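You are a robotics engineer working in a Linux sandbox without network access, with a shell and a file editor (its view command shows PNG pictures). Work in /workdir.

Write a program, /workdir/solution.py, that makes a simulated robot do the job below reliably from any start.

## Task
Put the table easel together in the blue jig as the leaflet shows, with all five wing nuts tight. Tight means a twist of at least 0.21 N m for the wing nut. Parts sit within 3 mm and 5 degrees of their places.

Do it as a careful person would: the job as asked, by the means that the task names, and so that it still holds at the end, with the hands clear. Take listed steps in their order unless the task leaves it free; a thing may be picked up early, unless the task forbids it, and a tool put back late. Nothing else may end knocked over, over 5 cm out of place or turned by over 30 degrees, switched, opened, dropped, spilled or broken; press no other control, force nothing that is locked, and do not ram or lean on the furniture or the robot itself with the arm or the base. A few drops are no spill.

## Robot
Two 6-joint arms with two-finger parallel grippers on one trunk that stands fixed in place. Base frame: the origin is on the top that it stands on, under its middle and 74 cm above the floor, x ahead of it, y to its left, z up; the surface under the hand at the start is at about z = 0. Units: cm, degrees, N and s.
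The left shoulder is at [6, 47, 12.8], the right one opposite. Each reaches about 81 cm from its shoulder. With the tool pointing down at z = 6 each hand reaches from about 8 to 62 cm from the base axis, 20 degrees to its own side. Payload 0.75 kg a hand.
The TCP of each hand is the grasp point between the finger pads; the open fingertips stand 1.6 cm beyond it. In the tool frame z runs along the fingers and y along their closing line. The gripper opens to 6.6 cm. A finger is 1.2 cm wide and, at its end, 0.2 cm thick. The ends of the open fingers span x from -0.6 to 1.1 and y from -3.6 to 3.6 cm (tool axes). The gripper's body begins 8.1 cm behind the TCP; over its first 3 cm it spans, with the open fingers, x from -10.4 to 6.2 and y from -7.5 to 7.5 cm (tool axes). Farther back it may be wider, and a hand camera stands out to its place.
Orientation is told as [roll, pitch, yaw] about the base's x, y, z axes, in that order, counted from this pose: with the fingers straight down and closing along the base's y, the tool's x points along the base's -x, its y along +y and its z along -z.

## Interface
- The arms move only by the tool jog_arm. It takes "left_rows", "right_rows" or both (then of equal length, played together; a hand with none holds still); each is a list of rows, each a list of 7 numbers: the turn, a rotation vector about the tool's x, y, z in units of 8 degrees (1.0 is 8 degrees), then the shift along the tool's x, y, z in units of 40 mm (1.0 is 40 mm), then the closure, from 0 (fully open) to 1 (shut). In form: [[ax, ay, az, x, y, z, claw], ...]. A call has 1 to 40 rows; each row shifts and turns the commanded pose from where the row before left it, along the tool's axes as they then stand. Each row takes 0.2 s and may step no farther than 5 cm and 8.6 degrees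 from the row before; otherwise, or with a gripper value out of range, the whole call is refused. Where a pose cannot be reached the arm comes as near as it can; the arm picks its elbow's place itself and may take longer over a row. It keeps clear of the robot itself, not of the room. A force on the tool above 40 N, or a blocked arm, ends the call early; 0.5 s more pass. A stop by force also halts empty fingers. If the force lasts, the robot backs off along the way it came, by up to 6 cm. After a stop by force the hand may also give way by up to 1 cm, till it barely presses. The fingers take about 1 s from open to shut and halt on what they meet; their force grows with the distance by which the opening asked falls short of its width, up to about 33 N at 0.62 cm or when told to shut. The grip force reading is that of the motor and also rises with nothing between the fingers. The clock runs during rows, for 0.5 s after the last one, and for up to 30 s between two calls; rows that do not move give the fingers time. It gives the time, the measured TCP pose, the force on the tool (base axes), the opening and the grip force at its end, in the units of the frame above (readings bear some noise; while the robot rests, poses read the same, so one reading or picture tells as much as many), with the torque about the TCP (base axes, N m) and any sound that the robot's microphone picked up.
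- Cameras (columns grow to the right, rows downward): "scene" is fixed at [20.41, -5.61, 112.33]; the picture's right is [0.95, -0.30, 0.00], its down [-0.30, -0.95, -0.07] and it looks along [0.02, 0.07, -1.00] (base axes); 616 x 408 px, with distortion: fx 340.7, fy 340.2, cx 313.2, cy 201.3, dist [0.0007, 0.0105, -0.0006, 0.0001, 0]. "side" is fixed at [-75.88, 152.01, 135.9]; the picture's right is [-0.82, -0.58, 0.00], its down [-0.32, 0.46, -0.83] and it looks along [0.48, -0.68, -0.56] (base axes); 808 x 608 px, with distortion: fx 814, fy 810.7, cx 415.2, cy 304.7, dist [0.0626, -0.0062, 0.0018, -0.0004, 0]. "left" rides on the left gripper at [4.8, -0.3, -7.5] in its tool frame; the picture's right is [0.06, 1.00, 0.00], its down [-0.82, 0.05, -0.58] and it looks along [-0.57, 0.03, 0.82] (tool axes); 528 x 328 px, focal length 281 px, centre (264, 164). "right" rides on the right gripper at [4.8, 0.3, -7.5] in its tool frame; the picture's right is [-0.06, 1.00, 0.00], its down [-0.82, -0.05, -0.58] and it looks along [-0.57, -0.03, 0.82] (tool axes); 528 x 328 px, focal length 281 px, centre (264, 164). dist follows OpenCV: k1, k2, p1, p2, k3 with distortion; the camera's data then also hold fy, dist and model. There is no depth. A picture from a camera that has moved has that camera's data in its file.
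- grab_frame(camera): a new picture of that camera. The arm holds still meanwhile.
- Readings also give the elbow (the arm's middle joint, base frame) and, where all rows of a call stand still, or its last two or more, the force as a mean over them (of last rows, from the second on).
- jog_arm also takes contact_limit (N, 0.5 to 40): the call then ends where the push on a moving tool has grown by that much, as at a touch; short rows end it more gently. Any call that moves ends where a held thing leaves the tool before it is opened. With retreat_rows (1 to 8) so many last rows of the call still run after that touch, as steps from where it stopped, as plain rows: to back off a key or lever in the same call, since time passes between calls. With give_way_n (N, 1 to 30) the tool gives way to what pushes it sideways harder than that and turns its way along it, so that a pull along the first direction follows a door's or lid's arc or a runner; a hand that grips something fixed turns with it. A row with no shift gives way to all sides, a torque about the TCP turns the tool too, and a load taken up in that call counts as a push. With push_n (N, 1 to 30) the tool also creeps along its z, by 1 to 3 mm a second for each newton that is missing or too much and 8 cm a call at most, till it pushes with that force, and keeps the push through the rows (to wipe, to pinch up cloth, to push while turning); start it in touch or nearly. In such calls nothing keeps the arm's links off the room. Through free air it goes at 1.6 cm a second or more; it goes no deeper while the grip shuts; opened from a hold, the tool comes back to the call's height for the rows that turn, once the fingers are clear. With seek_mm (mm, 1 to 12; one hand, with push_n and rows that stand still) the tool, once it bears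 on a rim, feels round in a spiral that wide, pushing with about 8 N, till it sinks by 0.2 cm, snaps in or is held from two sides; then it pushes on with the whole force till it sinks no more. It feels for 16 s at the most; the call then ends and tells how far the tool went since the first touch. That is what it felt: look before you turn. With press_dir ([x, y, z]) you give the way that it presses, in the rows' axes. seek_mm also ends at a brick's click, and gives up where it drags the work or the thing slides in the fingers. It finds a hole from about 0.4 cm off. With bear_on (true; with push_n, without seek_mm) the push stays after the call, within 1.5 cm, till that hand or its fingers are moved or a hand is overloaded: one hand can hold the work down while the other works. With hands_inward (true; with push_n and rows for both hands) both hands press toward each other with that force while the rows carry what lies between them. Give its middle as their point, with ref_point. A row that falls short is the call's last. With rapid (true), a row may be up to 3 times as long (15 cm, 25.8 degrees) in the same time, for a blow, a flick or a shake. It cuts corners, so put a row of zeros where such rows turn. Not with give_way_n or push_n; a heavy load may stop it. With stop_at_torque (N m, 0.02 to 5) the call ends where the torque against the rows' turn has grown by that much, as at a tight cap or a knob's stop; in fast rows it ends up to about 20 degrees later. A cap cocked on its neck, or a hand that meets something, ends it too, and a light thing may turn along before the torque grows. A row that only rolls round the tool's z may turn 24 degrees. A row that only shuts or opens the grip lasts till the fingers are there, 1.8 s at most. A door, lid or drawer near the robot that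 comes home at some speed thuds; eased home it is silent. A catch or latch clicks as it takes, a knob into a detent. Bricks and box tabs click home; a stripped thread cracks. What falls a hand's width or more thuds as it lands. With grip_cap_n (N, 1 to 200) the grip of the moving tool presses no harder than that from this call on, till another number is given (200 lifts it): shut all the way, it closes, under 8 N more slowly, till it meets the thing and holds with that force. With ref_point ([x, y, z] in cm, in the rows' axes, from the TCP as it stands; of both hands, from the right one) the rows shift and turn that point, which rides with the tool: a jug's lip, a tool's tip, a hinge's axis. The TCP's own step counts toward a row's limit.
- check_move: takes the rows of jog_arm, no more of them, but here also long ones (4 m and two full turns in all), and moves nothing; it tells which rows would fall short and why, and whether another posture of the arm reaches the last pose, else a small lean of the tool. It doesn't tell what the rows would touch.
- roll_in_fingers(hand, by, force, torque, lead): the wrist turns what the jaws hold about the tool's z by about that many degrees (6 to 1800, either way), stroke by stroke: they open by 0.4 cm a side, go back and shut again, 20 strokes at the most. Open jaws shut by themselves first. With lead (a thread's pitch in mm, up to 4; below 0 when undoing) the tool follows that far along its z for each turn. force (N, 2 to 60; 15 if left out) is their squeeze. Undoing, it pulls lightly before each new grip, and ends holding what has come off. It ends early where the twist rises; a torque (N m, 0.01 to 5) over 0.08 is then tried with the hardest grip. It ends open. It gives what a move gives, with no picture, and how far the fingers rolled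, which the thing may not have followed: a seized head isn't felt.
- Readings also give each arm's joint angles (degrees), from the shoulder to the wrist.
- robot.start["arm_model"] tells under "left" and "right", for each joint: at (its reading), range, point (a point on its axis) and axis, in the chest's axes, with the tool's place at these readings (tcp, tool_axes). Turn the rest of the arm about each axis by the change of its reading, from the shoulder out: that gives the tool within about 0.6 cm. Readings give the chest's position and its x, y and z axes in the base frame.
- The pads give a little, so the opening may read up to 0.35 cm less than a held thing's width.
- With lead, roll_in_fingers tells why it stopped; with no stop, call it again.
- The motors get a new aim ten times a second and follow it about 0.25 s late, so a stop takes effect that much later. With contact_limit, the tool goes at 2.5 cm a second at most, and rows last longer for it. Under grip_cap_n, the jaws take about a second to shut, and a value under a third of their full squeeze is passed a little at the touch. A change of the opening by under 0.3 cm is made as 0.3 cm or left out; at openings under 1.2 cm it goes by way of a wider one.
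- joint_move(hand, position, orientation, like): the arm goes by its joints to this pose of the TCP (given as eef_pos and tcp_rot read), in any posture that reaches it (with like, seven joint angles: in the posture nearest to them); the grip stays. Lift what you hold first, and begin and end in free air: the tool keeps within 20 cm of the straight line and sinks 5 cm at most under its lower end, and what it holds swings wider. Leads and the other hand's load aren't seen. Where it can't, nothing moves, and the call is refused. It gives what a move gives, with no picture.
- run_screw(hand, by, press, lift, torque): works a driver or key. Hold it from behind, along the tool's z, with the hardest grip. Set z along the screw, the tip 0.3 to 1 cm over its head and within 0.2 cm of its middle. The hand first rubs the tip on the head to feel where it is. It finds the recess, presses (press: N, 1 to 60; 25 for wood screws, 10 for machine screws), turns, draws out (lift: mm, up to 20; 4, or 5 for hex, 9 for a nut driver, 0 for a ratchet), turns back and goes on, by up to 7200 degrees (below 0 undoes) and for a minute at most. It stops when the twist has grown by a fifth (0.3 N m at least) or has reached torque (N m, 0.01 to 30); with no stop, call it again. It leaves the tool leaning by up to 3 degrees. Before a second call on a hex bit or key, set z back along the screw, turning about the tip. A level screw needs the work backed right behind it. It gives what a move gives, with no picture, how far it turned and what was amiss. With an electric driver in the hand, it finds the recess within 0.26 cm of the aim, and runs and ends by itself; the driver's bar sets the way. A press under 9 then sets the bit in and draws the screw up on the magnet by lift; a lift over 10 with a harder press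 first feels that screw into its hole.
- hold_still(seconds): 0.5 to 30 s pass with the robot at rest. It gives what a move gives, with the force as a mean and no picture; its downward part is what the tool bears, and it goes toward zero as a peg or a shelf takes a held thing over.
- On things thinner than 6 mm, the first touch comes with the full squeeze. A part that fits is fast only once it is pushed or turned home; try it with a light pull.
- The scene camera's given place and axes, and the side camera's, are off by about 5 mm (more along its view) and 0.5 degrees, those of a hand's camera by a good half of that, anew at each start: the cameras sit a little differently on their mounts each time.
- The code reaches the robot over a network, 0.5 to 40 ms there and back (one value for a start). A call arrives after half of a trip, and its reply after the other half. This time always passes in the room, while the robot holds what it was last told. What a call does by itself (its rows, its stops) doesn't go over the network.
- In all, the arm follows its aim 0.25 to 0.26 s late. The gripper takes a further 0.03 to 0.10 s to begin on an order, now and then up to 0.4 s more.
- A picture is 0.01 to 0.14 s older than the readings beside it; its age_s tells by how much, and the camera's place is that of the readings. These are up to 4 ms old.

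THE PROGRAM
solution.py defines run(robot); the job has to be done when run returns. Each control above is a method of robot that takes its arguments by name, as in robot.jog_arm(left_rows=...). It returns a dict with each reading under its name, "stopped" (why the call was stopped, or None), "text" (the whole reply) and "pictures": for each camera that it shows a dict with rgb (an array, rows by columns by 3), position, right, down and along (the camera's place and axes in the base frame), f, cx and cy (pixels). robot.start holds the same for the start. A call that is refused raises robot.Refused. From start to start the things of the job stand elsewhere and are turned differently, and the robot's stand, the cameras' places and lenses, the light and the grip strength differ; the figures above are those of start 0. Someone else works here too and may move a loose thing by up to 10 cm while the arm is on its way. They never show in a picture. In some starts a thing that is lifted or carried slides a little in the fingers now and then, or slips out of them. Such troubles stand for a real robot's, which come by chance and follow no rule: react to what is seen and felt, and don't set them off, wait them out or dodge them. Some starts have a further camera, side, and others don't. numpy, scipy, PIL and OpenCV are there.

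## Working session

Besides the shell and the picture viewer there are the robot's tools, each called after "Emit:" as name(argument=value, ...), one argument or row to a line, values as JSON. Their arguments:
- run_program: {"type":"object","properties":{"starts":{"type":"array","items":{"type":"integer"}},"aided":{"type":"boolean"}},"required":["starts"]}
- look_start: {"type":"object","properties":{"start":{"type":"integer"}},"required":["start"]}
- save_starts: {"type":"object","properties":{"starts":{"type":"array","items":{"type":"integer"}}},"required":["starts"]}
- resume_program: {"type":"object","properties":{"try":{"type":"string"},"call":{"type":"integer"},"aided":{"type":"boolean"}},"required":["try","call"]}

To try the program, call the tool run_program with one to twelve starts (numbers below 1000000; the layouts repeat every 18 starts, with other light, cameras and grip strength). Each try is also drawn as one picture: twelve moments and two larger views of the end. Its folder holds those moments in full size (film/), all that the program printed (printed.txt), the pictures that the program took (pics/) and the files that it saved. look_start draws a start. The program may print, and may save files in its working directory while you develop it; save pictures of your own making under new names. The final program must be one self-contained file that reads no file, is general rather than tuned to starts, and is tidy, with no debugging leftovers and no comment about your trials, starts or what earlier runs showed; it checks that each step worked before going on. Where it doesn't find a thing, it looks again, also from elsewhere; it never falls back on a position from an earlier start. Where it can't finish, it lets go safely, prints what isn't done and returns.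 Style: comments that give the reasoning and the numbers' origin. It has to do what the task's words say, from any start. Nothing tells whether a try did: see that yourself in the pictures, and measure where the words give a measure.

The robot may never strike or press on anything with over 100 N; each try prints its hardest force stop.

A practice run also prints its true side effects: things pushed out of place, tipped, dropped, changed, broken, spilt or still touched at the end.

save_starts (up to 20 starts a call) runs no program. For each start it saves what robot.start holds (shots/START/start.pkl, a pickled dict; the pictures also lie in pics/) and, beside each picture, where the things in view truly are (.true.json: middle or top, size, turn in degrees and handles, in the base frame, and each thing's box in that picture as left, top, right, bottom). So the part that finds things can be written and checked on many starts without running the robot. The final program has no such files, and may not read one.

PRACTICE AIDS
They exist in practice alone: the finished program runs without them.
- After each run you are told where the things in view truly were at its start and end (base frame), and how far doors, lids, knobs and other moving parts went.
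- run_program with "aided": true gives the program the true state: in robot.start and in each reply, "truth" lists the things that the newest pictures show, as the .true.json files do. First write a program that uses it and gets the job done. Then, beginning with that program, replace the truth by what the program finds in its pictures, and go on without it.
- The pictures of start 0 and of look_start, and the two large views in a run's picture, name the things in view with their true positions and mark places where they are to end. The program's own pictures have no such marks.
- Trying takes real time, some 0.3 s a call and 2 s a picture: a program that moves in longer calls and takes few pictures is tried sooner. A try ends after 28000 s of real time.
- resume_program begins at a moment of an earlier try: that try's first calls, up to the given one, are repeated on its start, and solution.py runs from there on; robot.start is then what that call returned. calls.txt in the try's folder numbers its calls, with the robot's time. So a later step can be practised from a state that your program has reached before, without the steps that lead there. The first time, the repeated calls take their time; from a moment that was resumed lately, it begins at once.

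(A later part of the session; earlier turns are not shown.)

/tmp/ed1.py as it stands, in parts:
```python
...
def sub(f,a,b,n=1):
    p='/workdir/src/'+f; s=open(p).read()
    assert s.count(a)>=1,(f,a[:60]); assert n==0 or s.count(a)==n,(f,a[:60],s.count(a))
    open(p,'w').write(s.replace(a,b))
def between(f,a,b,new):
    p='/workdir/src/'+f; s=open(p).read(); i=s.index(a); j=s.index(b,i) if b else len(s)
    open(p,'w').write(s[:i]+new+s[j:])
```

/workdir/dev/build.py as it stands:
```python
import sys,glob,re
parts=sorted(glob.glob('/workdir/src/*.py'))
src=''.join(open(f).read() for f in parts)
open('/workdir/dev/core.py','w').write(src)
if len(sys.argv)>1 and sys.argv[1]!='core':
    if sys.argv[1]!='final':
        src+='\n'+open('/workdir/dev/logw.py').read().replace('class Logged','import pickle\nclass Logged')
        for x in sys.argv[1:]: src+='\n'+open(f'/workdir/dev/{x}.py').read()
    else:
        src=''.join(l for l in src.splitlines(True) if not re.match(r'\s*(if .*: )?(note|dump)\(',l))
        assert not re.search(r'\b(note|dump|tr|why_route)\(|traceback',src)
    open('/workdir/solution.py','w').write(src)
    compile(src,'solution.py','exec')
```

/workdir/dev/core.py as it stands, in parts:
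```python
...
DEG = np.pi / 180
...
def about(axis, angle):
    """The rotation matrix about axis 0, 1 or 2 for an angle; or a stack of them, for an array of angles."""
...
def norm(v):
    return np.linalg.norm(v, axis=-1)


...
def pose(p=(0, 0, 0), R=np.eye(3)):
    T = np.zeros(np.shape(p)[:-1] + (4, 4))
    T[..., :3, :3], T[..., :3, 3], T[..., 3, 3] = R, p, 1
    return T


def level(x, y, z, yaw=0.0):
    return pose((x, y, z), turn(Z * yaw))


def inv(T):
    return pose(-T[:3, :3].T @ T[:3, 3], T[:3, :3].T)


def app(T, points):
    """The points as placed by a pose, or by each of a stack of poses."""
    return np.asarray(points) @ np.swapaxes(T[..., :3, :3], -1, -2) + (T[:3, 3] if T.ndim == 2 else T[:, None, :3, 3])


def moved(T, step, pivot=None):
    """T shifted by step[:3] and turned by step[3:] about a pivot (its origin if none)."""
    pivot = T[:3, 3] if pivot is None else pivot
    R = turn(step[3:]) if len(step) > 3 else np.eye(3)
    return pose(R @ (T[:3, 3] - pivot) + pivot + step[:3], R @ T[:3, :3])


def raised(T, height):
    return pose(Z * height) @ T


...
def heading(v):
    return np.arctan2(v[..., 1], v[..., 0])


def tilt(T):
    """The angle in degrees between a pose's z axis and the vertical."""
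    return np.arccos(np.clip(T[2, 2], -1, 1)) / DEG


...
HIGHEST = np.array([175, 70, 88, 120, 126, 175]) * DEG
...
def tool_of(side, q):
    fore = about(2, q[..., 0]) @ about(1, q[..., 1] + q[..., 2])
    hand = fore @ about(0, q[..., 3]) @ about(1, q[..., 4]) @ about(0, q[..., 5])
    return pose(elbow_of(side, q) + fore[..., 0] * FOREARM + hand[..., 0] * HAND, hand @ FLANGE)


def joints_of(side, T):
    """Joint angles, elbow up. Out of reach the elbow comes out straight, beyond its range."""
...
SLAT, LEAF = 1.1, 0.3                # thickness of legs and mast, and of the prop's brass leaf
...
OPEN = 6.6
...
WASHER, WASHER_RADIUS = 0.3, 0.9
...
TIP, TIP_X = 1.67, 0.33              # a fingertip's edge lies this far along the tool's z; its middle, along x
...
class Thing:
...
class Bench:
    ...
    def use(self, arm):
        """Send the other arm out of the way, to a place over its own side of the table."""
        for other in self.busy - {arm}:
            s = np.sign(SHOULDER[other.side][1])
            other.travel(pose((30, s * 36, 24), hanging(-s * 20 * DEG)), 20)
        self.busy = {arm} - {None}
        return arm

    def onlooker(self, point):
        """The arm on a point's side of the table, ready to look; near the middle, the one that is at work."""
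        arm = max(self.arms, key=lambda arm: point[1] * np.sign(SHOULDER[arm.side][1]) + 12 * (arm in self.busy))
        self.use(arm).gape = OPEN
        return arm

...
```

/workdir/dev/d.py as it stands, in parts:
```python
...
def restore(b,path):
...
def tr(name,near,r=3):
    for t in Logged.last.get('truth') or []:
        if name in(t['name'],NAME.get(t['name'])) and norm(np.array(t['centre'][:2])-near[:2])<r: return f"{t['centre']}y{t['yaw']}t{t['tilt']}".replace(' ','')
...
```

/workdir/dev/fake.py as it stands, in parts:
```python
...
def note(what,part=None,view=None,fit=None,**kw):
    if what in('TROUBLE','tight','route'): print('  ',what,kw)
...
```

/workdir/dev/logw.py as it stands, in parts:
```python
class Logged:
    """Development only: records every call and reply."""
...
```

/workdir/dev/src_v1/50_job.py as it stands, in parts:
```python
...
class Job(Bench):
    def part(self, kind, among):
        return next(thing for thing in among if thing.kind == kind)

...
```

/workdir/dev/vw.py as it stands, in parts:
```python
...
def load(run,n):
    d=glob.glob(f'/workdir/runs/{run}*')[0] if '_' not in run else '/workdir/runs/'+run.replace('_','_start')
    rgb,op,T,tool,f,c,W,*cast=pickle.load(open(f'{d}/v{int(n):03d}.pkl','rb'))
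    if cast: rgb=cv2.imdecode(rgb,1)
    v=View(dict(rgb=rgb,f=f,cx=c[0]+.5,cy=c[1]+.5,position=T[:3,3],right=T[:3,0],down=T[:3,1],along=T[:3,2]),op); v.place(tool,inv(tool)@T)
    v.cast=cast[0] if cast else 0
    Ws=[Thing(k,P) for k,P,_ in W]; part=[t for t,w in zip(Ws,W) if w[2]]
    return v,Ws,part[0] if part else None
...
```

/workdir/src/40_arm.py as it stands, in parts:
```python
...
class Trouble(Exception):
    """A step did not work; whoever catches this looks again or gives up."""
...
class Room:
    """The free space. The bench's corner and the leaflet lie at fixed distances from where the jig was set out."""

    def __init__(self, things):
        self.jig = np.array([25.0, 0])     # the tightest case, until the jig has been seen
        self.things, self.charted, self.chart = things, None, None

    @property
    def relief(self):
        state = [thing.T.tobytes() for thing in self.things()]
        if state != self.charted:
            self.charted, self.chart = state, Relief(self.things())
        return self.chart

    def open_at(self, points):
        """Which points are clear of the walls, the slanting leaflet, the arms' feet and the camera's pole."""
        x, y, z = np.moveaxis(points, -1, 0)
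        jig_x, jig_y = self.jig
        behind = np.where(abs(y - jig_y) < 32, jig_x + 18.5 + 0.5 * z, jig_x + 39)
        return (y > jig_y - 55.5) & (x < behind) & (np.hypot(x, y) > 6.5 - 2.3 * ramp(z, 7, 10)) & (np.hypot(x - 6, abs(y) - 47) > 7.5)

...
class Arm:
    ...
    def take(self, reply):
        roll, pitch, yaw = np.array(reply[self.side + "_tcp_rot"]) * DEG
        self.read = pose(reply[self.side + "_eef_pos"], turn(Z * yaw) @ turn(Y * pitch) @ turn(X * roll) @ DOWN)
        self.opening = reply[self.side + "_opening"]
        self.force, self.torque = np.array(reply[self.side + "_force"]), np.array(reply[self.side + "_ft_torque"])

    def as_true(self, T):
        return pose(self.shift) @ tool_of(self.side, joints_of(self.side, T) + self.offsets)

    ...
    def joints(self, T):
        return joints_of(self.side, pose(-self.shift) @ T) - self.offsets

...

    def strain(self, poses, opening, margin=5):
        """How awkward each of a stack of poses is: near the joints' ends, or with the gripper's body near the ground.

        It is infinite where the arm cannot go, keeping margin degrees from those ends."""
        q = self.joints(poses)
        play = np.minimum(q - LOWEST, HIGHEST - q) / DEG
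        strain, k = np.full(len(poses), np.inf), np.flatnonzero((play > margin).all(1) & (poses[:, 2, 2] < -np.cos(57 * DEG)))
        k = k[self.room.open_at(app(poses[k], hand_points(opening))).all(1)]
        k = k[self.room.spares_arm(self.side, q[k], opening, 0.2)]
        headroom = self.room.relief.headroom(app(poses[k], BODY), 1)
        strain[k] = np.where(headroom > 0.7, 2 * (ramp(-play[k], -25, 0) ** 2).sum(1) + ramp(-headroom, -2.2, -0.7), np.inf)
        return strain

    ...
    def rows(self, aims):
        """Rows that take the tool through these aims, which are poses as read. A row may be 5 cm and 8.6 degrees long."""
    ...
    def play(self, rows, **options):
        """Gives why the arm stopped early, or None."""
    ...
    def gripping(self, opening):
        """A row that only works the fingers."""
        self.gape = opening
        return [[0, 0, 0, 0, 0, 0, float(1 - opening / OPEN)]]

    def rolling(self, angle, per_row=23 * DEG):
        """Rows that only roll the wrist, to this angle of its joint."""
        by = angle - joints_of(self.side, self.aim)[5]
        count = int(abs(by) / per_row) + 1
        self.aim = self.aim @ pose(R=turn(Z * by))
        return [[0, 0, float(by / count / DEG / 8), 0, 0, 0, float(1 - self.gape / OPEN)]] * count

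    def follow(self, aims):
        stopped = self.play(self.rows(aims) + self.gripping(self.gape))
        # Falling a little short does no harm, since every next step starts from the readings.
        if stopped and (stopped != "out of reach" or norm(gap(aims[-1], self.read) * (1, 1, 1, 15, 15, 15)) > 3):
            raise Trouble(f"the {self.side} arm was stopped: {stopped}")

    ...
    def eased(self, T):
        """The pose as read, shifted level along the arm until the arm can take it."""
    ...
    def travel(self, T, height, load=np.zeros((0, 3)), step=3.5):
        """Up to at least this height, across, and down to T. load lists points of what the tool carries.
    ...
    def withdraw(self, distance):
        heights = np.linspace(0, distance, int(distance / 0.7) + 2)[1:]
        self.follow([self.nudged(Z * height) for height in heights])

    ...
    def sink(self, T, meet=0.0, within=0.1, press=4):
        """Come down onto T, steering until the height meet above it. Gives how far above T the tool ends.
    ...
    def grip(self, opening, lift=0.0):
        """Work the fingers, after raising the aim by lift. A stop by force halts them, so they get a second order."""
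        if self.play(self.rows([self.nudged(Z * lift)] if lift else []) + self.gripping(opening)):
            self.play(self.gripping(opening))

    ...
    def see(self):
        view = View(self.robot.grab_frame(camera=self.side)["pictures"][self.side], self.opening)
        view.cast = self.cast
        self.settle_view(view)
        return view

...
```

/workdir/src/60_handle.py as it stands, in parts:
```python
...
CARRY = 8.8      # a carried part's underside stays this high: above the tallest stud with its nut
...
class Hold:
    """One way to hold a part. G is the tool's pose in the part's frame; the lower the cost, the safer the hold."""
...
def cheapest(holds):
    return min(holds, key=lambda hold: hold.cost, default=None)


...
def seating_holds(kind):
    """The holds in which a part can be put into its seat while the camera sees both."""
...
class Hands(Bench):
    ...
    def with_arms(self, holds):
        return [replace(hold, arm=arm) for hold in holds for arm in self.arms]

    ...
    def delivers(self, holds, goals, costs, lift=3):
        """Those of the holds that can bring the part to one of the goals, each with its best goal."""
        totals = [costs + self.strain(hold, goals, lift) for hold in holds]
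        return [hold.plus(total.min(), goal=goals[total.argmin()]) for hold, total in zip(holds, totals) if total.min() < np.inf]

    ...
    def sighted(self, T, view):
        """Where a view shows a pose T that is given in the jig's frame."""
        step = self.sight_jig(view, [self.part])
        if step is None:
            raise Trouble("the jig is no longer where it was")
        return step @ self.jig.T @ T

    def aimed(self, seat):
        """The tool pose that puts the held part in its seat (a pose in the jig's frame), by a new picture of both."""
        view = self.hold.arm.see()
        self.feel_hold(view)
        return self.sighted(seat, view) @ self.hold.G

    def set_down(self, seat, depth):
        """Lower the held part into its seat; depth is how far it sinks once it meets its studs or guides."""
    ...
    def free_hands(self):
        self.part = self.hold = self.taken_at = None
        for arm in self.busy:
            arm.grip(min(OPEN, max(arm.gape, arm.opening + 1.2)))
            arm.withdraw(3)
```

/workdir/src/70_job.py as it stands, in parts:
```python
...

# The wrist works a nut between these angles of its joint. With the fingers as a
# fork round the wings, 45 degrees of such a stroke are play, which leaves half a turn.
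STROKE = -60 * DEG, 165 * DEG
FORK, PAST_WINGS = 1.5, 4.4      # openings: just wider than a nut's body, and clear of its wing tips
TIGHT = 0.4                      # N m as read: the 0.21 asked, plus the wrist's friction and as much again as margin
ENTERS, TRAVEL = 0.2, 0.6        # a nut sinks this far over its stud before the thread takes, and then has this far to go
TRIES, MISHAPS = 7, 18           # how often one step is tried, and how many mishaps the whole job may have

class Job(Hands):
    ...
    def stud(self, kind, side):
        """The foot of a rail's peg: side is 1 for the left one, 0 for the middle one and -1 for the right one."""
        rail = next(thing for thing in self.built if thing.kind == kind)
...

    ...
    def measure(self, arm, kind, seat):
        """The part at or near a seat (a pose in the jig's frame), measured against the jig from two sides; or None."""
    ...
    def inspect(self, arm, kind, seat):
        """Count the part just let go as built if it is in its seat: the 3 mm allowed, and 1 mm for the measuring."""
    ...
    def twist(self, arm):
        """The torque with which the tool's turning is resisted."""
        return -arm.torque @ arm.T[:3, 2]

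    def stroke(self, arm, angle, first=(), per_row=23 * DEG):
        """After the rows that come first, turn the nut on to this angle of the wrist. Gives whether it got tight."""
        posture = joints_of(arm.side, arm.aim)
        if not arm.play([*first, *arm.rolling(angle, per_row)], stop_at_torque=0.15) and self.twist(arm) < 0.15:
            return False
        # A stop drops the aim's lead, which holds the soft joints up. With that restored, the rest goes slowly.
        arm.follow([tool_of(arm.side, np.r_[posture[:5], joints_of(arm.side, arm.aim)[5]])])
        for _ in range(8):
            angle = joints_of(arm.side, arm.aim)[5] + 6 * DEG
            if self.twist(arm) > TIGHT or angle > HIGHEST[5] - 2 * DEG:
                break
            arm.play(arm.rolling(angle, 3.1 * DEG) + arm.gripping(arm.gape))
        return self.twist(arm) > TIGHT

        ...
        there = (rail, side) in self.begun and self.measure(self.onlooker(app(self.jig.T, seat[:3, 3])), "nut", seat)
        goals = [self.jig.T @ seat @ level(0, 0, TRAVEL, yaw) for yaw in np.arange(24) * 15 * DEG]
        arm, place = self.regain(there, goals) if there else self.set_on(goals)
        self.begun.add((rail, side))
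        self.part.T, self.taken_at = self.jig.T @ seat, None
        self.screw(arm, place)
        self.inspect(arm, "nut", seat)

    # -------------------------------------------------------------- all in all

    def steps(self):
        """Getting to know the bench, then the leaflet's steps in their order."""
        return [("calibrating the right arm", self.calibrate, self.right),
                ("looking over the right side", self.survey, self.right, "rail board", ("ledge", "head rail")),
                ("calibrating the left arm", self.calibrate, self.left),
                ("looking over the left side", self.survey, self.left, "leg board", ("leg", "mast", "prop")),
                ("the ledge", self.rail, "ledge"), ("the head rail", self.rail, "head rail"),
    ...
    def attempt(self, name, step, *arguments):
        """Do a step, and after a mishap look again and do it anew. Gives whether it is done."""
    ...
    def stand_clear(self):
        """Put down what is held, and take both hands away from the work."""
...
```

```bash
cd /workdir; cp -r src src_029; python - <<'E'
import sys; sys.path.insert(0,'/tmp')
from ed1 import *
between('70_job.py','# The wrist works a nut between','FORK, PAST_WINGS','''# With the fingers as a fork round its wings, a nut trails the wrist by LAG. Each stroke ends near the wrist's limit.
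LAG, STROKE_END = 30 * DEG, 165 * DEG
''')
sub('70_job.py','TRIES, MISHAPS =','''ADVANCE = 0.05                   # a stroke makes half a turn, and the pitch is 1 mm
TRIES, MISHAPS =''')
between('70_job.py','    def stroke(self','    # -------------------------------------------------------------- all in all','''    def stroke(self, arm, T):
        """Turn the nut on with the fork kept at T. Gives whether it got tight."""
        for _ in range(4):
            stopped = arm.play(arm.aiming(T) + arm.rolling(STROKE_END), stop_at_torque=0.15)
            # A fork that has pinched the wings for a moment ends the call as if it had lost them.
            if (stopped and "left the tool" not in stopped) or self.twist(arm) > 0.15:
                for _ in range(6):
                    if self.twist(arm) < TIGHT and arm.wrist + 6 * DEG < HIGHEST[5] - 2 * DEG:
                        arm.play(arm.aiming(T) + arm.rolling(arm.wrist + 6 * DEG, 3.1 * DEG) + arm.gripping(arm.gape))
            if self.twist(arm) > TIGHT or arm.wrist > STROKE_END - 10 * DEG:
                break
        return self.twist(arm) > TIGHT

    def swing_back(self, arm, T, angle, lead):
        """Open the fingers, roll back to this angle and get them centred on T. Gives the aim's lead, improved.

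        Rolling shakes the joints loose, so that here the arm rests within a few millimetres of its aim."""
        for k in range(5):
            shake = arm.rolling if k else lambda _: []
            arm.play(arm.gripping(PAST_WINGS) + arm.aiming(moved(T, lead)) + shake(angle + 45 * DEG) + arm.rolling(angle))
            off = (T - arm.T)[:3, 3]
            lead = np.clip(lead + 0.4 * off, -0.7, 0.7)
            if k: note("settle", k=k, off=off, lead=lead)
            # The pads reach only 0.35 cm past the wrist's axis on their short side.
            if norm(off * (1, 1, 0.6)) < 0.22 + 0.04 * k:
                return lead
        raise Trouble("the hand does not stay over the nut")

    def screw(self, arm, seat):
        """Run the nut that stands between the fingers on its stud tight, half a turn at a time."""
        lean, lead = 180 - tilt(arm.T), np.zeros(3)
        wings = arm.wrist + heading(self.part.T[:3, 0] @ arm.as_true(arm.aim)[:3, :3])
        to_go = np.clip(self.part.T[2, 3] - seat[2, 3], 0, TRAVEL)
        # With the fingertips on the seat's level, the wrist's axis is to meet the stud's 0.6 cm above them.
        R = self.jig.T[:3, :3].T @ arm.T[:3, :3]
        work = pose(seat[:3, 3] + 0.6 * Z - (TIP - 0.6) * R[:, 2], R)
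        for k in range(round(to_go / ADVANCE) + 8):
            if k < 2 or k % 3 == 0:
                seen = self.sighted(work, arm.see())
            # The fingertips keep beside the nut's body, which centres the fork, and well above what it clamps.
            # Those of a leaning hand sweep aslant, the more so when open.
            T = raised(seen, 0.35 + max(0, to_go - k * ADVANCE) / 2 + 0.012 * lean)
            start = (wings + 100 * DEG) % np.pi - 100 * DEG
            lead = self.swing_back(arm, raised(T, 0.03 * lean), start, lead)
            note("stroke", k=k, off=(raised(T, 0.03 * lean) - arm.T)[:3, 3], lead=lead, seen=seen[:3, 3], start=start / DEG, tr=tr("wing nut", T[:3, 3]))
            arm.play(arm.aiming(moved(T, lead)) + arm.gripping(FORK))
            if arm.opening > FORK + 0.4:
                wings += np.pi / 2       # the pads have met the wings' tips
            elif self.stroke(arm, moved(T, lead)):
                note("tight", k=k, M=self.twist(arm), off=(T - arm.T)[:3, 3], op=arm.opening, lean=lean)
                return
            elif norm((T - arm.T)[:2, 3]) > 0.8:
                raise Trouble("the fork has slipped off the nut")
            else:
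                wings = max(start, arm.wrist - LAG)
        raise Trouble("the nut does not get tight")

    def set_on(self, goals):
        """Fetch a nut, set it on its stud and start its thread. Gives the arm."""
        self.fetch("nut", goals)
        arm, G = self.hold.arm, self.hold.G
        self.set_down(inv(self.jig.T) @ self.hold.goal, ENTERS)
        # The thread takes within 10 degrees. Turned much farther in a firm grip, the nut would drag the jig about.
        arm.play(arm.rolling(min(arm.wrist + 40 * DEG, STROKE_END + 5 * DEG), 10 * DEG), stop_at_torque=0.15)
        self.part.T, self.hold = arm.T @ inv(G), None
        # With the press taken off first, the hand does not drop as the fingers open.
        arm.play(arm.aiming(arm.T) + arm.gripping(FORK))
        return arm

    def regain(self, nut, goals):
        """Bring open fingers down round a nut that is on its stud already. Gives the arm."""
        hold = cheapest(self.delivers(self.with_arms(seating_holds("nut")), np.array(goals), 0, 2.5))
        if not hold:
            raise Trouble("no hand reaches the nut's seat")
        arm, T, self.part = self.use(hold.arm), inv(self.jig.T) @ hold.goal @ hold.G, nut
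        arm.gape = PAST_WINGS
        arm.travel(raised(self.jig.T @ T, 3.5), CARRY + 3)
        if arm.sink(self.sighted(T, arm.see()), 1.7) > 0.4:
            raise Trouble("the fingers do not get down beside the nut")
        return arm

    def nut(self, rail, side):
        stack = SLAT if side else SLAT + LEAF + WASHER
        seat = inv(self.jig.T) @ level(*self.stud(rail, side) + Z * stack)
        there = (rail, side) in self.begun and self.measure(self.onlooker(app(self.jig.T, seat[:3, 3])), "nut", seat)
        goals = [self.jig.T @ seat @ level(0, 0, TRAVEL, yaw) for yaw in np.arange(24) * 15 * DEG]
        arm = self.regain(there, goals) if there else self.set_on(goals)
        self.begun.add((rail, side))
        self.taken_at = None
        self.screw(arm, seat)
        arm.grip(PAST_WINGS)
        arm.withdraw(4)
        self.inspect(arm, "nut", seat)

''')
sub('40_arm.py','''    def strain(self, poses''','''    @property
    def wrist(self):
        """The angle at which the last joint is aimed."""
        return joints_of(self.side, self.aim)[5]

    def strain(self, poses''')
sub('40_arm.py','by = angle - joints_of(self.side, self.aim)[5]','by = angle - self.wrist')
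sub('40_arm.py','''    def follow(self, aims):''','''    def aiming(self, T):
        """Rows that aim straight at a pose near by, but leave the wrist's roll as it is."""
        aim = self.eased(tool_of(self.side, np.r_[self.joints(T)[:5], self.wrist]))
        return [] if np.allclose(aim, self.aim, atol=1e-3) else self.rows([aim])

    def follow(self, aims):''')
sub('60_handle.py','arm.grip(min(OPEN, max(arm.gape, arm.opening + 1.2)))','arm.grip(min(OPEN, max(arm.gape, arm.opening + 1.2)))')
E
cat > dev/e8.py <<'E'
def main(b,robot):
    restore(b,'/workdir/runs/029_start193/ck_9.pkl'); Logged.last=robot.start
    arm=b.right; arm.take(robot.start); arm.aim=pickle.load(open('/workdir/dev/aim193.pkl','rb')); arm.gape=0; b.busy={arm}
    stack=SLAT+LEAF+WASHER; seat=inv(b.jig.T)@level(*b.stud('head rail',0)+Z*stack)
    def fetch(kind,goals):
        b.part=Thing('nut',b.jig.T@seat@level(0,0,TRAVEL,heading(arm.T[:3,0])-heading(b.jig.T[:3,0]))); b.hold=Hold(inv(b.part.T)@arm.T,1.36,0,arm=arm,goal=b.part.T)
    b.fetch=fetch; b.set_down=lambda *a:None
    b.attempt('middle',b.nut,'head rail',0)
    note('prop',tr=tr('prop',b.jig.middle,30))
    b.begun.add(('head rail',0)); b.built.pop()
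    b.attempt('middle again',b.nut,'head rail',0)
    b.stand_clear()
E
python dev/build.py d e8
```

```text
(no output)
```

```bash
cd /workdir && ls && cat dev/e8.py && wc -l src/* && cat src/70_job.py
```

```text
dev
pics
runs
shots
solution.py
src
src_027
src_029
start0
v
def main(b,robot):
    restore(b,'/workdir/runs/029_start193/ck_9.pkl'); Logged.last=robot.start
    arm=b.right; arm.take(robot.start); arm.aim=pickle.load(open('/workdir/dev/aim193.pkl','rb')); arm.gape=0; b.busy={arm}
    stack=SLAT+LEAF+WASHER; seat=inv(b.jig.T)@level(*b.stud('head rail',0)+Z*stack)
    def fetch(kind,goals):
        b.part=Thing('nut',b.jig.T@seat@level(0,0,TRAVEL,heading(arm.T[:3,0])-heading(b.jig.T[:3,0]))); b.hold=Hold(inv(b.part.T)@arm.T,1.36,0,arm=arm,goal=b.part.T)
    b.fetch=fetch; b.set_down=lambda *a:None
    b.attempt('middle',b.nut,'head rail',0)
    note('prop',tr=tr('prop',b.jig.middle,30))
    b.begun.add(('head rail',0)); b.built.pop()
    b.attempt('middle again',b.nut,'head rail',0)
    b.stand_clear()
   131 src/10_space.py
   232 src/20_shapes.py
   180 src/30_sight.py
   250 src/35_find.py
   344 src/40_arm.py
   279 src/50_look.py
   398 src/60_handle.py
   230 src/70_job.py
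  2044 total

# ------------------------------------------------------------------ the job

# With the fingers as a fork round its wings, a nut trails the wrist by LAG. Each stroke ends near the wrist's limit.
LAG, STROKE_END = 30 * DEG, 165 * DEG
FORK, PAST_WINGS = 1.5, 4.4      # openings: just wider than a nut's body, and clear of its wing tips
TIGHT = 0.4                      # N m as read: the 0.21 asked, plus the wrist's friction and as much again as margin
ENTERS, TRAVEL = 0.2, 0.6        # a nut sinks this far over its stud before the thread takes, and then has this far to go
ADVANCE = 0.05                   # a stroke makes half a turn, and the pitch is 1 mm
TRIES, MISHAPS = 7, 18           # how often one step is tried, and how many mishaps the whole job may have


class Job(Hands):
    def __init__(self, robot):
        super().__init__(robot)
        self.begun = set()       # the studs on which a nut has been let go
        self.troubles = 0

    def stud(self, kind, side):
        """The foot of a rail's peg: side is 1 for the left one, 0 for the middle one and -1 for the right one."""
        rail = next(thing for thing in self.built if thing.kind == kind)
        spacing, height = (LEDGE_STUD, LEDGE_HEIGHT) if kind == "ledge" else (HEAD_STUD, RAIL_HEIGHT)
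        return app(rail.T, (side * spacing * np.sign(rail.T[:3, 0] @ self.jig.T[:3, 1]), 0, height))

    # -------------------------------------------------------------- checking

    def measure(self, arm, kind, seat):
        """The part at or near a seat (a pose in the jig's frame), measured against the jig from two sides; or None."""
        part, long, views = Thing(kind, self.jig.T @ seat), kind in LONG_PARTS, []
        self.use(arm).gape, whim = OPEN, next(arm.whims) * (self.troubles > 0)
        self.loose.append(part)
        try:
            for s in (-1, 1):
                point = app(part.T, part.shape.middle + X * s * 0.6 * part.shape.radius * long)
                views.append(arm.glance(point, 20, arm.bearing(point) + s * 35 * DEG + whim, 10, row=80) if long else
                             arm.glance(point, 16, arm.bearing(point) + s * 45 * DEG + whim, -12, row=130, floor=12))
        finally:
            self.forget(part)
        self.align(views, [part])
        # A nut may stand at any turn and anywhere up its stud.
        starts = [level(0, 0, z, yaw) for z in (0, TRAVEL / 2, TRAVEL) for yaw in AROUND / 2] if kind == "nut" else [np.eye(4)]
        doubt = (0.2, 0.2, 0.3, 1, 2, 1) if long else (0.06, 0.06, 0.2, 2, 2, 10 if kind == "nut" else 0.1)
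        parts = [Thing(kind, self.jig.T @ seat @ start) for start in starts]
        scores = [Fit([(view, part) for view in views], self.world(), doubt, (10, 6, 4, 3, 2, 2)[not long:]).score for part in parts]
        part = parts[np.argmax(scores)]
        note("measured", part, views[0], score=max(scores), gap=gap(part.T, self.jig.T @ seat), second=dump(views[1]), tr=tr(part.kind, part.middle))
        return part if max(scores) > (0.5 if kind == "nut" else 0.4) else None

    def inspect(self, arm, kind, seat):
        """Count the part just let go as built if it is in its seat: the 3 mm allowed, and 1 mm for the measuring."""
        part = self.measure(arm, kind, seat)
        T, length = self.jig.T @ seat, SHAPES[kind].corners[:, 0]
        ends = np.outer([length.min(), length.max()], X) * (kind in LONG_PARTS)
        if not part or norm(app(part.T, ends) - app(T, ends)).max() > (0.4 if kind in LONG_PARTS else 0.33):
            self.loose += [part] if part and kind in LONG_PARTS else []
            raise Trouble(f"the {kind} is not in its seat")
        self.loose = [thing for thing in self.loose if norm(thing.middle - part.middle) > 2]
        self.built.append(part if kind == "nut" else Thing(kind, T))
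        self.part = self.taken_at = None

    # -------------------------------------------------------------- laying in

    def build(self, kind, goals, depth):
        self.fetch(kind, goals)
        arm, seat = self.hold.arm, inv(self.jig.T) @ self.hold.goal
        # The fingers may reach below a washer; it then drops the rest of the way down its stud.
        drop = max(0, 0.1 - app(self.hold.G, FINGERTIP)[:, 2].min()) if kind == "washer" else 0
        self.set_down(raised(seat, drop), depth - drop)
        self.let_go(4)
        self.inspect(arm, kind, seat)

    def rail(self, kind):
        x, z = (LEDGE_X, PLATE) if kind == "ledge" else (HEAD_X, RISER)
        self.build(kind, [self.jig.T @ level(x, 0, z, s * 90 * DEG) for s in (1, -1)], 0.9)

    def slat(self, kind, side):
        head, foot, below = self.stud("head rail", side), self.stud("ledge", side), SLAT * (kind == "prop")
        self.build(kind, [raised(level(*head, heading(head - foot)), below)], (STUD if side else LONG_STUD) - below)

    def washer(self):
        point = self.stud("head rail", 0) + Z * (SLAT + LEAF)
        self.build("washer", [level(*point, yaw) for yaw in np.arange(24) * 15 * DEG], LONG_STUD - SLAT - LEAF)

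    # -------------------------------------------------------------- screwing

    def twist(self, arm):
        """The torque with which the tool's turning is resisted."""
        return -arm.torque @ arm.T[:3, 2]

    def stroke(self, arm, T):
        """Turn the nut on with the fork kept at T. Gives whether it got tight."""
        for _ in range(4):
            stopped = arm.play(arm.aiming(T) + arm.rolling(STROKE_END), stop_at_torque=0.15)
            # A fork that has pinched the wings for a moment ends the call as if it had lost them.
            if (stopped and "left the tool" not in stopped) or self.twist(arm) > 0.15:
                for _ in range(6):
                    if self.twist(arm) < TIGHT and arm.wrist + 6 * DEG < HIGHEST[5] - 2 * DEG:
                        arm.play(arm.aiming(T) + arm.rolling(arm.wrist + 6 * DEG, 3.1 * DEG) + arm.gripping(arm.gape))
            if self.twist(arm) > TIGHT or arm.wrist > STROKE_END - 10 * DEG:
                break
        return self.twist(arm) > TIGHT

    def swing_back(self, arm, T, angle, lead):
        """Open the fingers, roll back to this angle and get them centred on T. Gives the aim's lead, improved.

        Rolling shakes the joints loose, so that here the arm rests within a few millimetres of its aim."""
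        for k in range(5):
            shake = arm.rolling if k else lambda _: []
            arm.play(arm.gripping(PAST_WINGS) + arm.aiming(moved(T, lead)) + shake(angle + 45 * DEG) + arm.rolling(angle))
            off = (T - arm.T)[:3, 3]
            lead = np.clip(lead + 0.4 * off, -0.7, 0.7)
            if k: note("settle", k=k, off=off, lead=lead)
            # The pads reach only 0.35 cm past the wrist's axis on their short side.
            if norm(off * (1, 1, 0.6)) < 0.22 + 0.04 * k:
                return lead
        raise Trouble("the hand does not stay over the nut")

    def screw(self, arm, seat):
        """Run the nut that stands between the fingers on its stud tight, half a turn at a time."""
        lean, lead = 180 - tilt(arm.T), np.zeros(3)
        wings = arm.wrist + heading(self.part.T[:3, 0] @ arm.as_true(arm.aim)[:3, :3])
        to_go = np.clip(self.part.T[2, 3] - seat[2, 3], 0, TRAVEL)
        # With the fingertips on the seat's level, the wrist's axis is to meet the stud's 0.6 cm above them.
        R = self.jig.T[:3, :3].T @ arm.T[:3, :3]
        work = pose(seat[:3, 3] + 0.6 * Z - (TIP - 0.6) * R[:, 2], R)
        for k in range(round(to_go / ADVANCE) + 8):
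            if k < 2 or k % 3 == 0:
                seen = self.sighted(work, arm.see())
            # The fingertips keep beside the nut's body, which centres the fork, and well above what it clamps.
            # Those of a leaning hand sweep aslant, the more so when open.
            T = raised(seen, 0.35 + max(0, to_go - k * ADVANCE) / 2 + 0.012 * lean)
            start = (wings + 100 * DEG) % np.pi - 100 * DEG
            lead = self.swing_back(arm, raised(T, 0.03 * lean), start, lead)
            note("stroke", k=k, off=(raised(T, 0.03 * lean) - arm.T)[:3, 3], lead=lead, seen=seen[:3, 3], start=start / DEG, tr=tr("wing nut", T[:3, 3]))
            arm.play(arm.aiming(moved(T, lead)) + arm.gripping(FORK))
            if arm.opening > FORK + 0.4:
                wings += np.pi / 2       # the pads have met the wings' tips
            elif self.stroke(arm, moved(T, lead)):
                note("tight", k=k, M=self.twist(arm), off=(T - arm.T)[:3, 3], op=arm.opening, lean=lean)
                return
            elif norm((T - arm.T)[:2, 3]) > 0.8:
                raise Trouble("the fork has slipped off the nut")
            else:
                wings = max(start, arm.wrist - LAG)
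        raise Trouble("the nut does not get tight")

    def set_on(self, goals):
        """Fetch a nut, set it on its stud and start its thread. Gives the arm."""
        self.fetch("nut", goals)
        arm, G = self.hold.arm, self.hold.G
        self.set_down(inv(self.jig.T) @ self.hold.goal, ENTERS)
        # The thread takes within 10 degrees. Turned much farther in a firm grip, the nut would drag the jig about.
        arm.play(arm.rolling(min(arm.wrist + 40 * DEG, STROKE_END + 5 * DEG), 10 * DEG), stop_at_torque=0.15)
        self.part.T, self.hold = arm.T @ inv(G), None
        # With the press taken off first, the hand does not drop as the fingers open.
        arm.play(arm.aiming(arm.T) + arm.gripping(FORK))
        return arm

    def regain(self, nut, goals):
        """Bring open fingers down round a nut that is on its stud already. Gives the arm."""
        hold = cheapest(self.delivers(self.with_arms(seating_holds("nut")), np.array(goals), 0, 2.5))
        if not hold:
            raise Trouble("no hand reaches the nut's seat")
        arm, T, self.part = self.use(hold.arm), inv(self.jig.T) @ hold.goal @ hold.G, nut
        arm.gape = PAST_WINGS
        arm.travel(raised(self.jig.T @ T, 3.5), CARRY + 3)
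        if arm.sink(self.sighted(T, arm.see()), 1.7) > 0.4:
            raise Trouble("the fingers do not get down beside the nut")
        return arm

    def nut(self, rail, side):
        stack = SLAT if side else SLAT + LEAF + WASHER
        seat = inv(self.jig.T) @ level(*self.stud(rail, side) + Z * stack)
        there = (rail, side) in self.begun and self.measure(self.onlooker(app(self.jig.T, seat[:3, 3])), "nut", seat)
        goals = [self.jig.T @ seat @ level(0, 0, TRAVEL, yaw) for yaw in np.arange(24) * 15 * DEG]
        arm = self.regain(there, goals) if there else self.set_on(goals)
        self.begun.add((rail, side))
        self.taken_at = None
        self.screw(arm, seat)
        arm.grip(PAST_WINGS)
        arm.withdraw(4)
        self.inspect(arm, "nut", seat)

    # -------------------------------------------------------------- all in all

    def steps(self):
        """Getting to know the bench, then the leaflet's steps in their order."""
        return [("calibrating the right arm", self.calibrate, self.right),
                ("looking over the right side", self.survey, self.right, "rail board", ("ledge", "head rail")),
                ("calibrating the left arm", self.calibrate, self.left),
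                ("looking over the left side", self.survey, self.left, "leg board", ("leg", "mast", "prop")),
                ("the ledge", self.rail, "ledge"), ("the head rail", self.rail, "head rail"),
                ("the right leg", self.slat, "leg", -1), ("the left leg", self.slat, "leg", 1),
                ("the mast", self.slat, "mast", 0), ("the prop", self.slat, "prop", 0), ("the washer", self.washer),
                ("the ledge's right nut", self.nut, "ledge", -1), ("the head rail's right nut", self.nut, "head rail", -1),
                ("the middle nut", self.nut, "head rail", 0), ("the ledge's left nut", self.nut, "ledge", 1),
                ("the head rail's left nut", self.nut, "head rail", 1)]

    def attempt(self, name, step, *arguments):
        """Do a step, and after a mishap look again and do it anew. Gives whether it is done."""
        for attempt in range(TRIES):
            try:
                if attempt and step not in (self.calibrate, self.survey):
                    self.recover()
                step(*arguments)
                return True
            except Exception as trouble:      # a picture that defeats the sums is a mishap like any other
                note("TROUBLE", step=name, why=str(trouble)[:110] if isinstance(trouble, Trouble) else traceback.format_exc(limit=-3))
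                print(f"Trouble with {name}: {trouble}.")
                self.troubles += 1
                if self.troubles > MISHAPS:
                    break
        return False

    def stand_clear(self):
        """Put down what is held, and take both hands away from the work."""
        for action in (self.put_back, self.free_hands, lambda: self.use(None)):
            try:
                action()
            except Trouble as trouble:
                print(f"Trouble while standing clear: {trouble}.")


def run(robot):
    job = Job(robot)
    left = job.steps()
    while left and job.attempt(*left[0]):
        left.pop(0)
    job.stand_clear()
    print("Not done: " + ", ".join(step[0] for step in left) + "." if left else "The easel is together, with all five nuts tight.")
```

Emit:
resume_program(
  try="029_start193",
  call=1227,
  aided=true,
)

```text
start 193: the program ran to its end; ended at 2011 s after 97 calls; force stops 0; side effects: none; picture: runs/032_start193/film.png
truly, at the start (base frame, cm): picture ledge middle [37.9, -24.5, 3.8], turned 154.0 degrees; head rail middle [37.4, -32.5, 3.0], turned 0.0 degrees; easel leg middle [38.4, 41.7, 1.7], turned -91.0 degrees; easel leg middle [38.3, 36.1, 1.7], turned -91.0 degrees; easel mast middle [38.4, 30.5, 1.7], turned -91.0 degrees; hinged prop middle [48.2, 24.8, 1.5], turned -91.0 degrees; thick washer middle [46.4, -41.4, 2.1], turned -90.0 degrees; wing nut middle [24.2, -33.0, 1.6], turned -46.0 degrees; wing nut middle [29.1, -39.3, 1.6], turned 108.0 degrees; wing nut middle [49.9, -43.7, 1.6], turned -114.0 degrees; wing nut middle [50.9, -34.3, 1.6], turned -137.0 degrees; wing nut middle [42.4, -37.2, 1.6], turned 15.0 degrees; easel jig middle [35.5, -1.6, 2.4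], turned -90.0 degrees; rail board middle [37.4, -35.3, 1.0], turned -90.0 degrees; prop leg middle [36.0, 24.9, 1.6], turned to 0.0 degrees (shut 0.0, open 30.0); easel leaflet middle [64.7, -2.6, 13.3], turned -86.0 degrees
truly, at the end (base frame, cm): picture ledge middle [26.6, -1.5, 4.3], turned 90.0 degrees; head rail middle [44.6, -1.4, 5.7], turned 90.0 degrees; easel leg middle [33.8, 6.4, 5.6], turned -100.0 degrees; easel leg middle [34.0, -9.3, 5.5], turned -80.0 degrees; easel mast middle [38.4, -1.5, 5.5], turned -90.0 degrees; hinged prop middle [43.5, -1.7, 6.5], turned -78.0 degrees; thick washer middle [44.5, -1.5, 6.5], turned -47.0 degrees; wing nut middle [24.3, -33.0, 1.6], turned -46.0 degrees; wing nut middle [44.6, -1.5, 7.6], turned 6.0 degrees; wing nut middle [49.9, -43.8, 1.6], turned -114.0 degrees; wing nut middle [44.6, -7.4, 7.0], turned 163.0 degrees; wing nut middle [26.6, -10.7, 7.0], turned -40.0 degrees; rail board middle [37.4, -35.3, 1.0], turned -90.0 degrees; leg board middle [38.4, 33.3, 0.6], turned -91.0 degrees; prop leg middle [31.6, -4.3, 6.6], turned to 0.0 degrees (shut 0.0, open 30.0); blue team shirt middle [65.4, 37.0, 3.1], its own corners (two of the hem, then the upper outer ends) [[68.6, 38.2, 0.9], [66.0, 38.8, 0.1], [59.6, 45.7, 0.1], [68.1, 27.1, 0.2]], the middle of its top edge [61.0, 35.4, 0.2], 21% lying open
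truly, parts that move: prop leg turns from 0 (shut) to 30 (open) degrees: 0 at the start, 0 to 0.1 on the way, 0 at the end
```

```bash
cd /workdir && cut -c1-260 runs/032_start193/notes.txt && cat dev/lg4.py
```

```text
[5|1851s] settle k=1 off=0.04,0.08,0.70 lead=-0.08,0.06,0.49
[6|1853s] settle k=2 off=-0.01,0.02,0.29 lead=-0.08,0.07,0.60
[6|1853s] stroke k=0 off=-0.01,0.02,0.29 lead=-0.08,0.07,0.60 seen=43.30,-0.61,8.49 start=55.83 tr=[44.6,-1.5,8.2]y16.0t0
[10|1859s] stroke k=1 off=0.06,-0.03,0.13 lead=-0.06,0.06,0.65 seen=43.28,-0.64,8.37 start=-45.00 tr=[44.6,-1.5,8.1]y-87.0t0
[13|1866s] stroke k=2 off=0.06,0.00,-0.08 lead=-0.03,0.06,0.62 seen=43.28,-0.64,8.37 start=-45.00 tr=[44.6,-1.5,8.1]y99.0t0
[18|1875s] settle k=1 off=0.04,-0.05,-0.57 lead=0.00,0.02,0.12
[19|1877s] settle k=2 off=-0.02,-0.04,-0.24 lead=-0.01,-0.00,0.02
[19|1877s] stroke k=3 off=-0.02,-0.04,-0.24 lead=-0.01,-0.00,0.02 seen=43.25,-0.65,8.40 start=-45.00 tr=[44.6,-1.4,8.0]y-77.0t0
[22|1885s] stroke k=4 off=-0.10,-0.08,-0.23 lead=-0.05,-0.03,-0.07 seen=43.25,-0.65,8.40 start=-45.00 tr=[44.6,-1.4,8.0]y98.0t0
[25|1892s] stroke k=5 off=0.05,-0.11,-0.05 lead=-0.02,-0.07,-0.09 seen=43.25,-0.65,8.40 start=-45.00 tr=[44.6,-1.5,7.9]y-80.0t0
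[29|1899s] stroke k=6 off=0.02,-0.01,0.34 lead=-0.02,-0.08,0.04 seen=43.29,-0.66,8.41 start=-45.00 tr=[44.6,-1.4,7.9]y99.0t0
[32|1907s] stroke k=7 off=-0.03,0.02,-0.16 lead=-0.03,-0.07,-0.02 seen=43.29,-0.66,8.41 start=-45.00 tr=[44.6,-1.4,7.8]y-84.0t0
[36|1916s] settle k=1 off=0.05,-0.08,-0.14 lead=0.05,-0.12,-0.23
[36|1916s] stroke k=8 off=0.05,-0.08,-0.14 lead=0.05,-0.12,-0.23 seen=43.29,-0.66,8.41 start=-45.00 tr=[44.6,-1.4,7.8]y107.0t0
[40|1924s] stroke k=9 off=-0.11,0.02,-0.18 lead=0.01,-0.11,-0.30 seen=43.28,-0.65,8.42 start=-45.00 tr=[44.6,-1.4,7.7]y-86.0t0
[44|1933s] settle k=1 off=-0.11,0.07,0.13 lead=0.05,-0.17,-0.16
[44|1933s] stroke k=10 off=-0.11,0.07,0.13 lead=0.05,-0.17,-0.16 seen=43.28,-0.65,8.42 start=-45.00 tr=[44.6,-1.5,7.7]y99.0t0
[47|1940s] stroke k=11 off=-0.03,0.05,0.08 lead=0.04,-0.15,-0.13 seen=43.28,-0.65,8.42 start=-45.00 tr=[44.6,-1.5,7.6]y-82.0t0
[51|1947s] stroke k=12 off=-0.03,-0.01,0.00 lead=0.03,-0.15,-0.13 seen=43.29,-0.65,8.42 start=-45.00 tr=[44.6,-1.4,7.6]y99.0t0
[55|1953s] tight k=12 M=0.41 off=-0.08,0.14,-0.02 op=1.30 lean=10.97
[61|1962s] measured nut #2 score=0.76 gap=-0.01,-0.01,0.05,0.30,0.23,24.97 second=#1 tr=[44.6,-1.5,7.6]y24.0t0
[61|1962s] prop tr=[43.5,-1.8,6.5]y-78.0t0
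[65|1970s] measured nut #4 score=0.82 gap=-0.02,-0.01,0.06,0.01,0.20,24.98 second=#3 tr=[44.6,-1.5,7.6]y24.0t0
[83|1989s] settle k=1 off=0.05,-0.06,-0.01 lead=0.07,-0.02,0.13
[83|1989s] stroke k=0 off=0.05,-0.06,-0.01 lead=0.07,-0.02,0.13 seen=43.29,-0.60,8.46 start=26.31 tr=[44.6,-1.5,7.6]y24.0t0
[88|1996s] tight k=0 M=0.48 off=0.05,0.10,0.18 op=1.70 lean=9.22
[94|2005s] measured nut #6 score=0.77 gap=0.01,-0.00,0.02,0.66,0.25,-174.12 second=#5 tr=[44.6,-1.5,7.6]y6.0t0
[97|2011s] end real=324.05
"""lg4.py run first last: readings with true nut and jig"""
from lg3 import *
a,b=int(sys.argv[2]),int(sys.argv[3]); p0=None
for k,n,kw,r,s,A in track(sys.argv[1]):
    if k>b: break
    if k<a or not s: continue
    T=read(r,s); p=T[:3,3]; out=unit((p-SHOULDER[s])*(1,1,0)); M=np.array([out,np.cross(Z,out),Z]); tr=r.get('truth') or []
    nuts=[t for t in tr if t['name']=='wing nut' and norm(np.array(t['centre'][:2])-p[:2])<4]; nut=min(nuts,key=lambda t:norm(np.array(t['centre'][:2])-p[:2]),default=None)
    if p0 is None: p0=p; n0=np.array(nut['centre']) if nut else p
    J=[t for t in tr if t['name']=='easel jig']; P=[t for t in tr if 'prop' in t['name']]
    print(k,'%2d'%len(kw[s+'_rows']),'p %5.2f %5.2f %5.2f'%tuple(M@(p-p0)),'lead %5.2f %5.2f %5.2f'%tuple(M@(A[:3,3]-p)),'F %3.0f %3.0f %3.0f'%tuple(M@r[s+'_force']),'lean %.0f q5 %4.0f op %.1f'%(180-tilt(T),joints_of(s,T)[5]/DEG,r[s+'_opening']),
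      'nut %4.1f %4.1f %4.1f y%.0f t%d'%(*(M@(nut['centre']-n0)),nut['yaw'],nut['tilt']) if nut else '','jig',J and J[0]['yaw'],'prop',P and P[0]['yaw'],(r['stopped'] or '')[:7])
```

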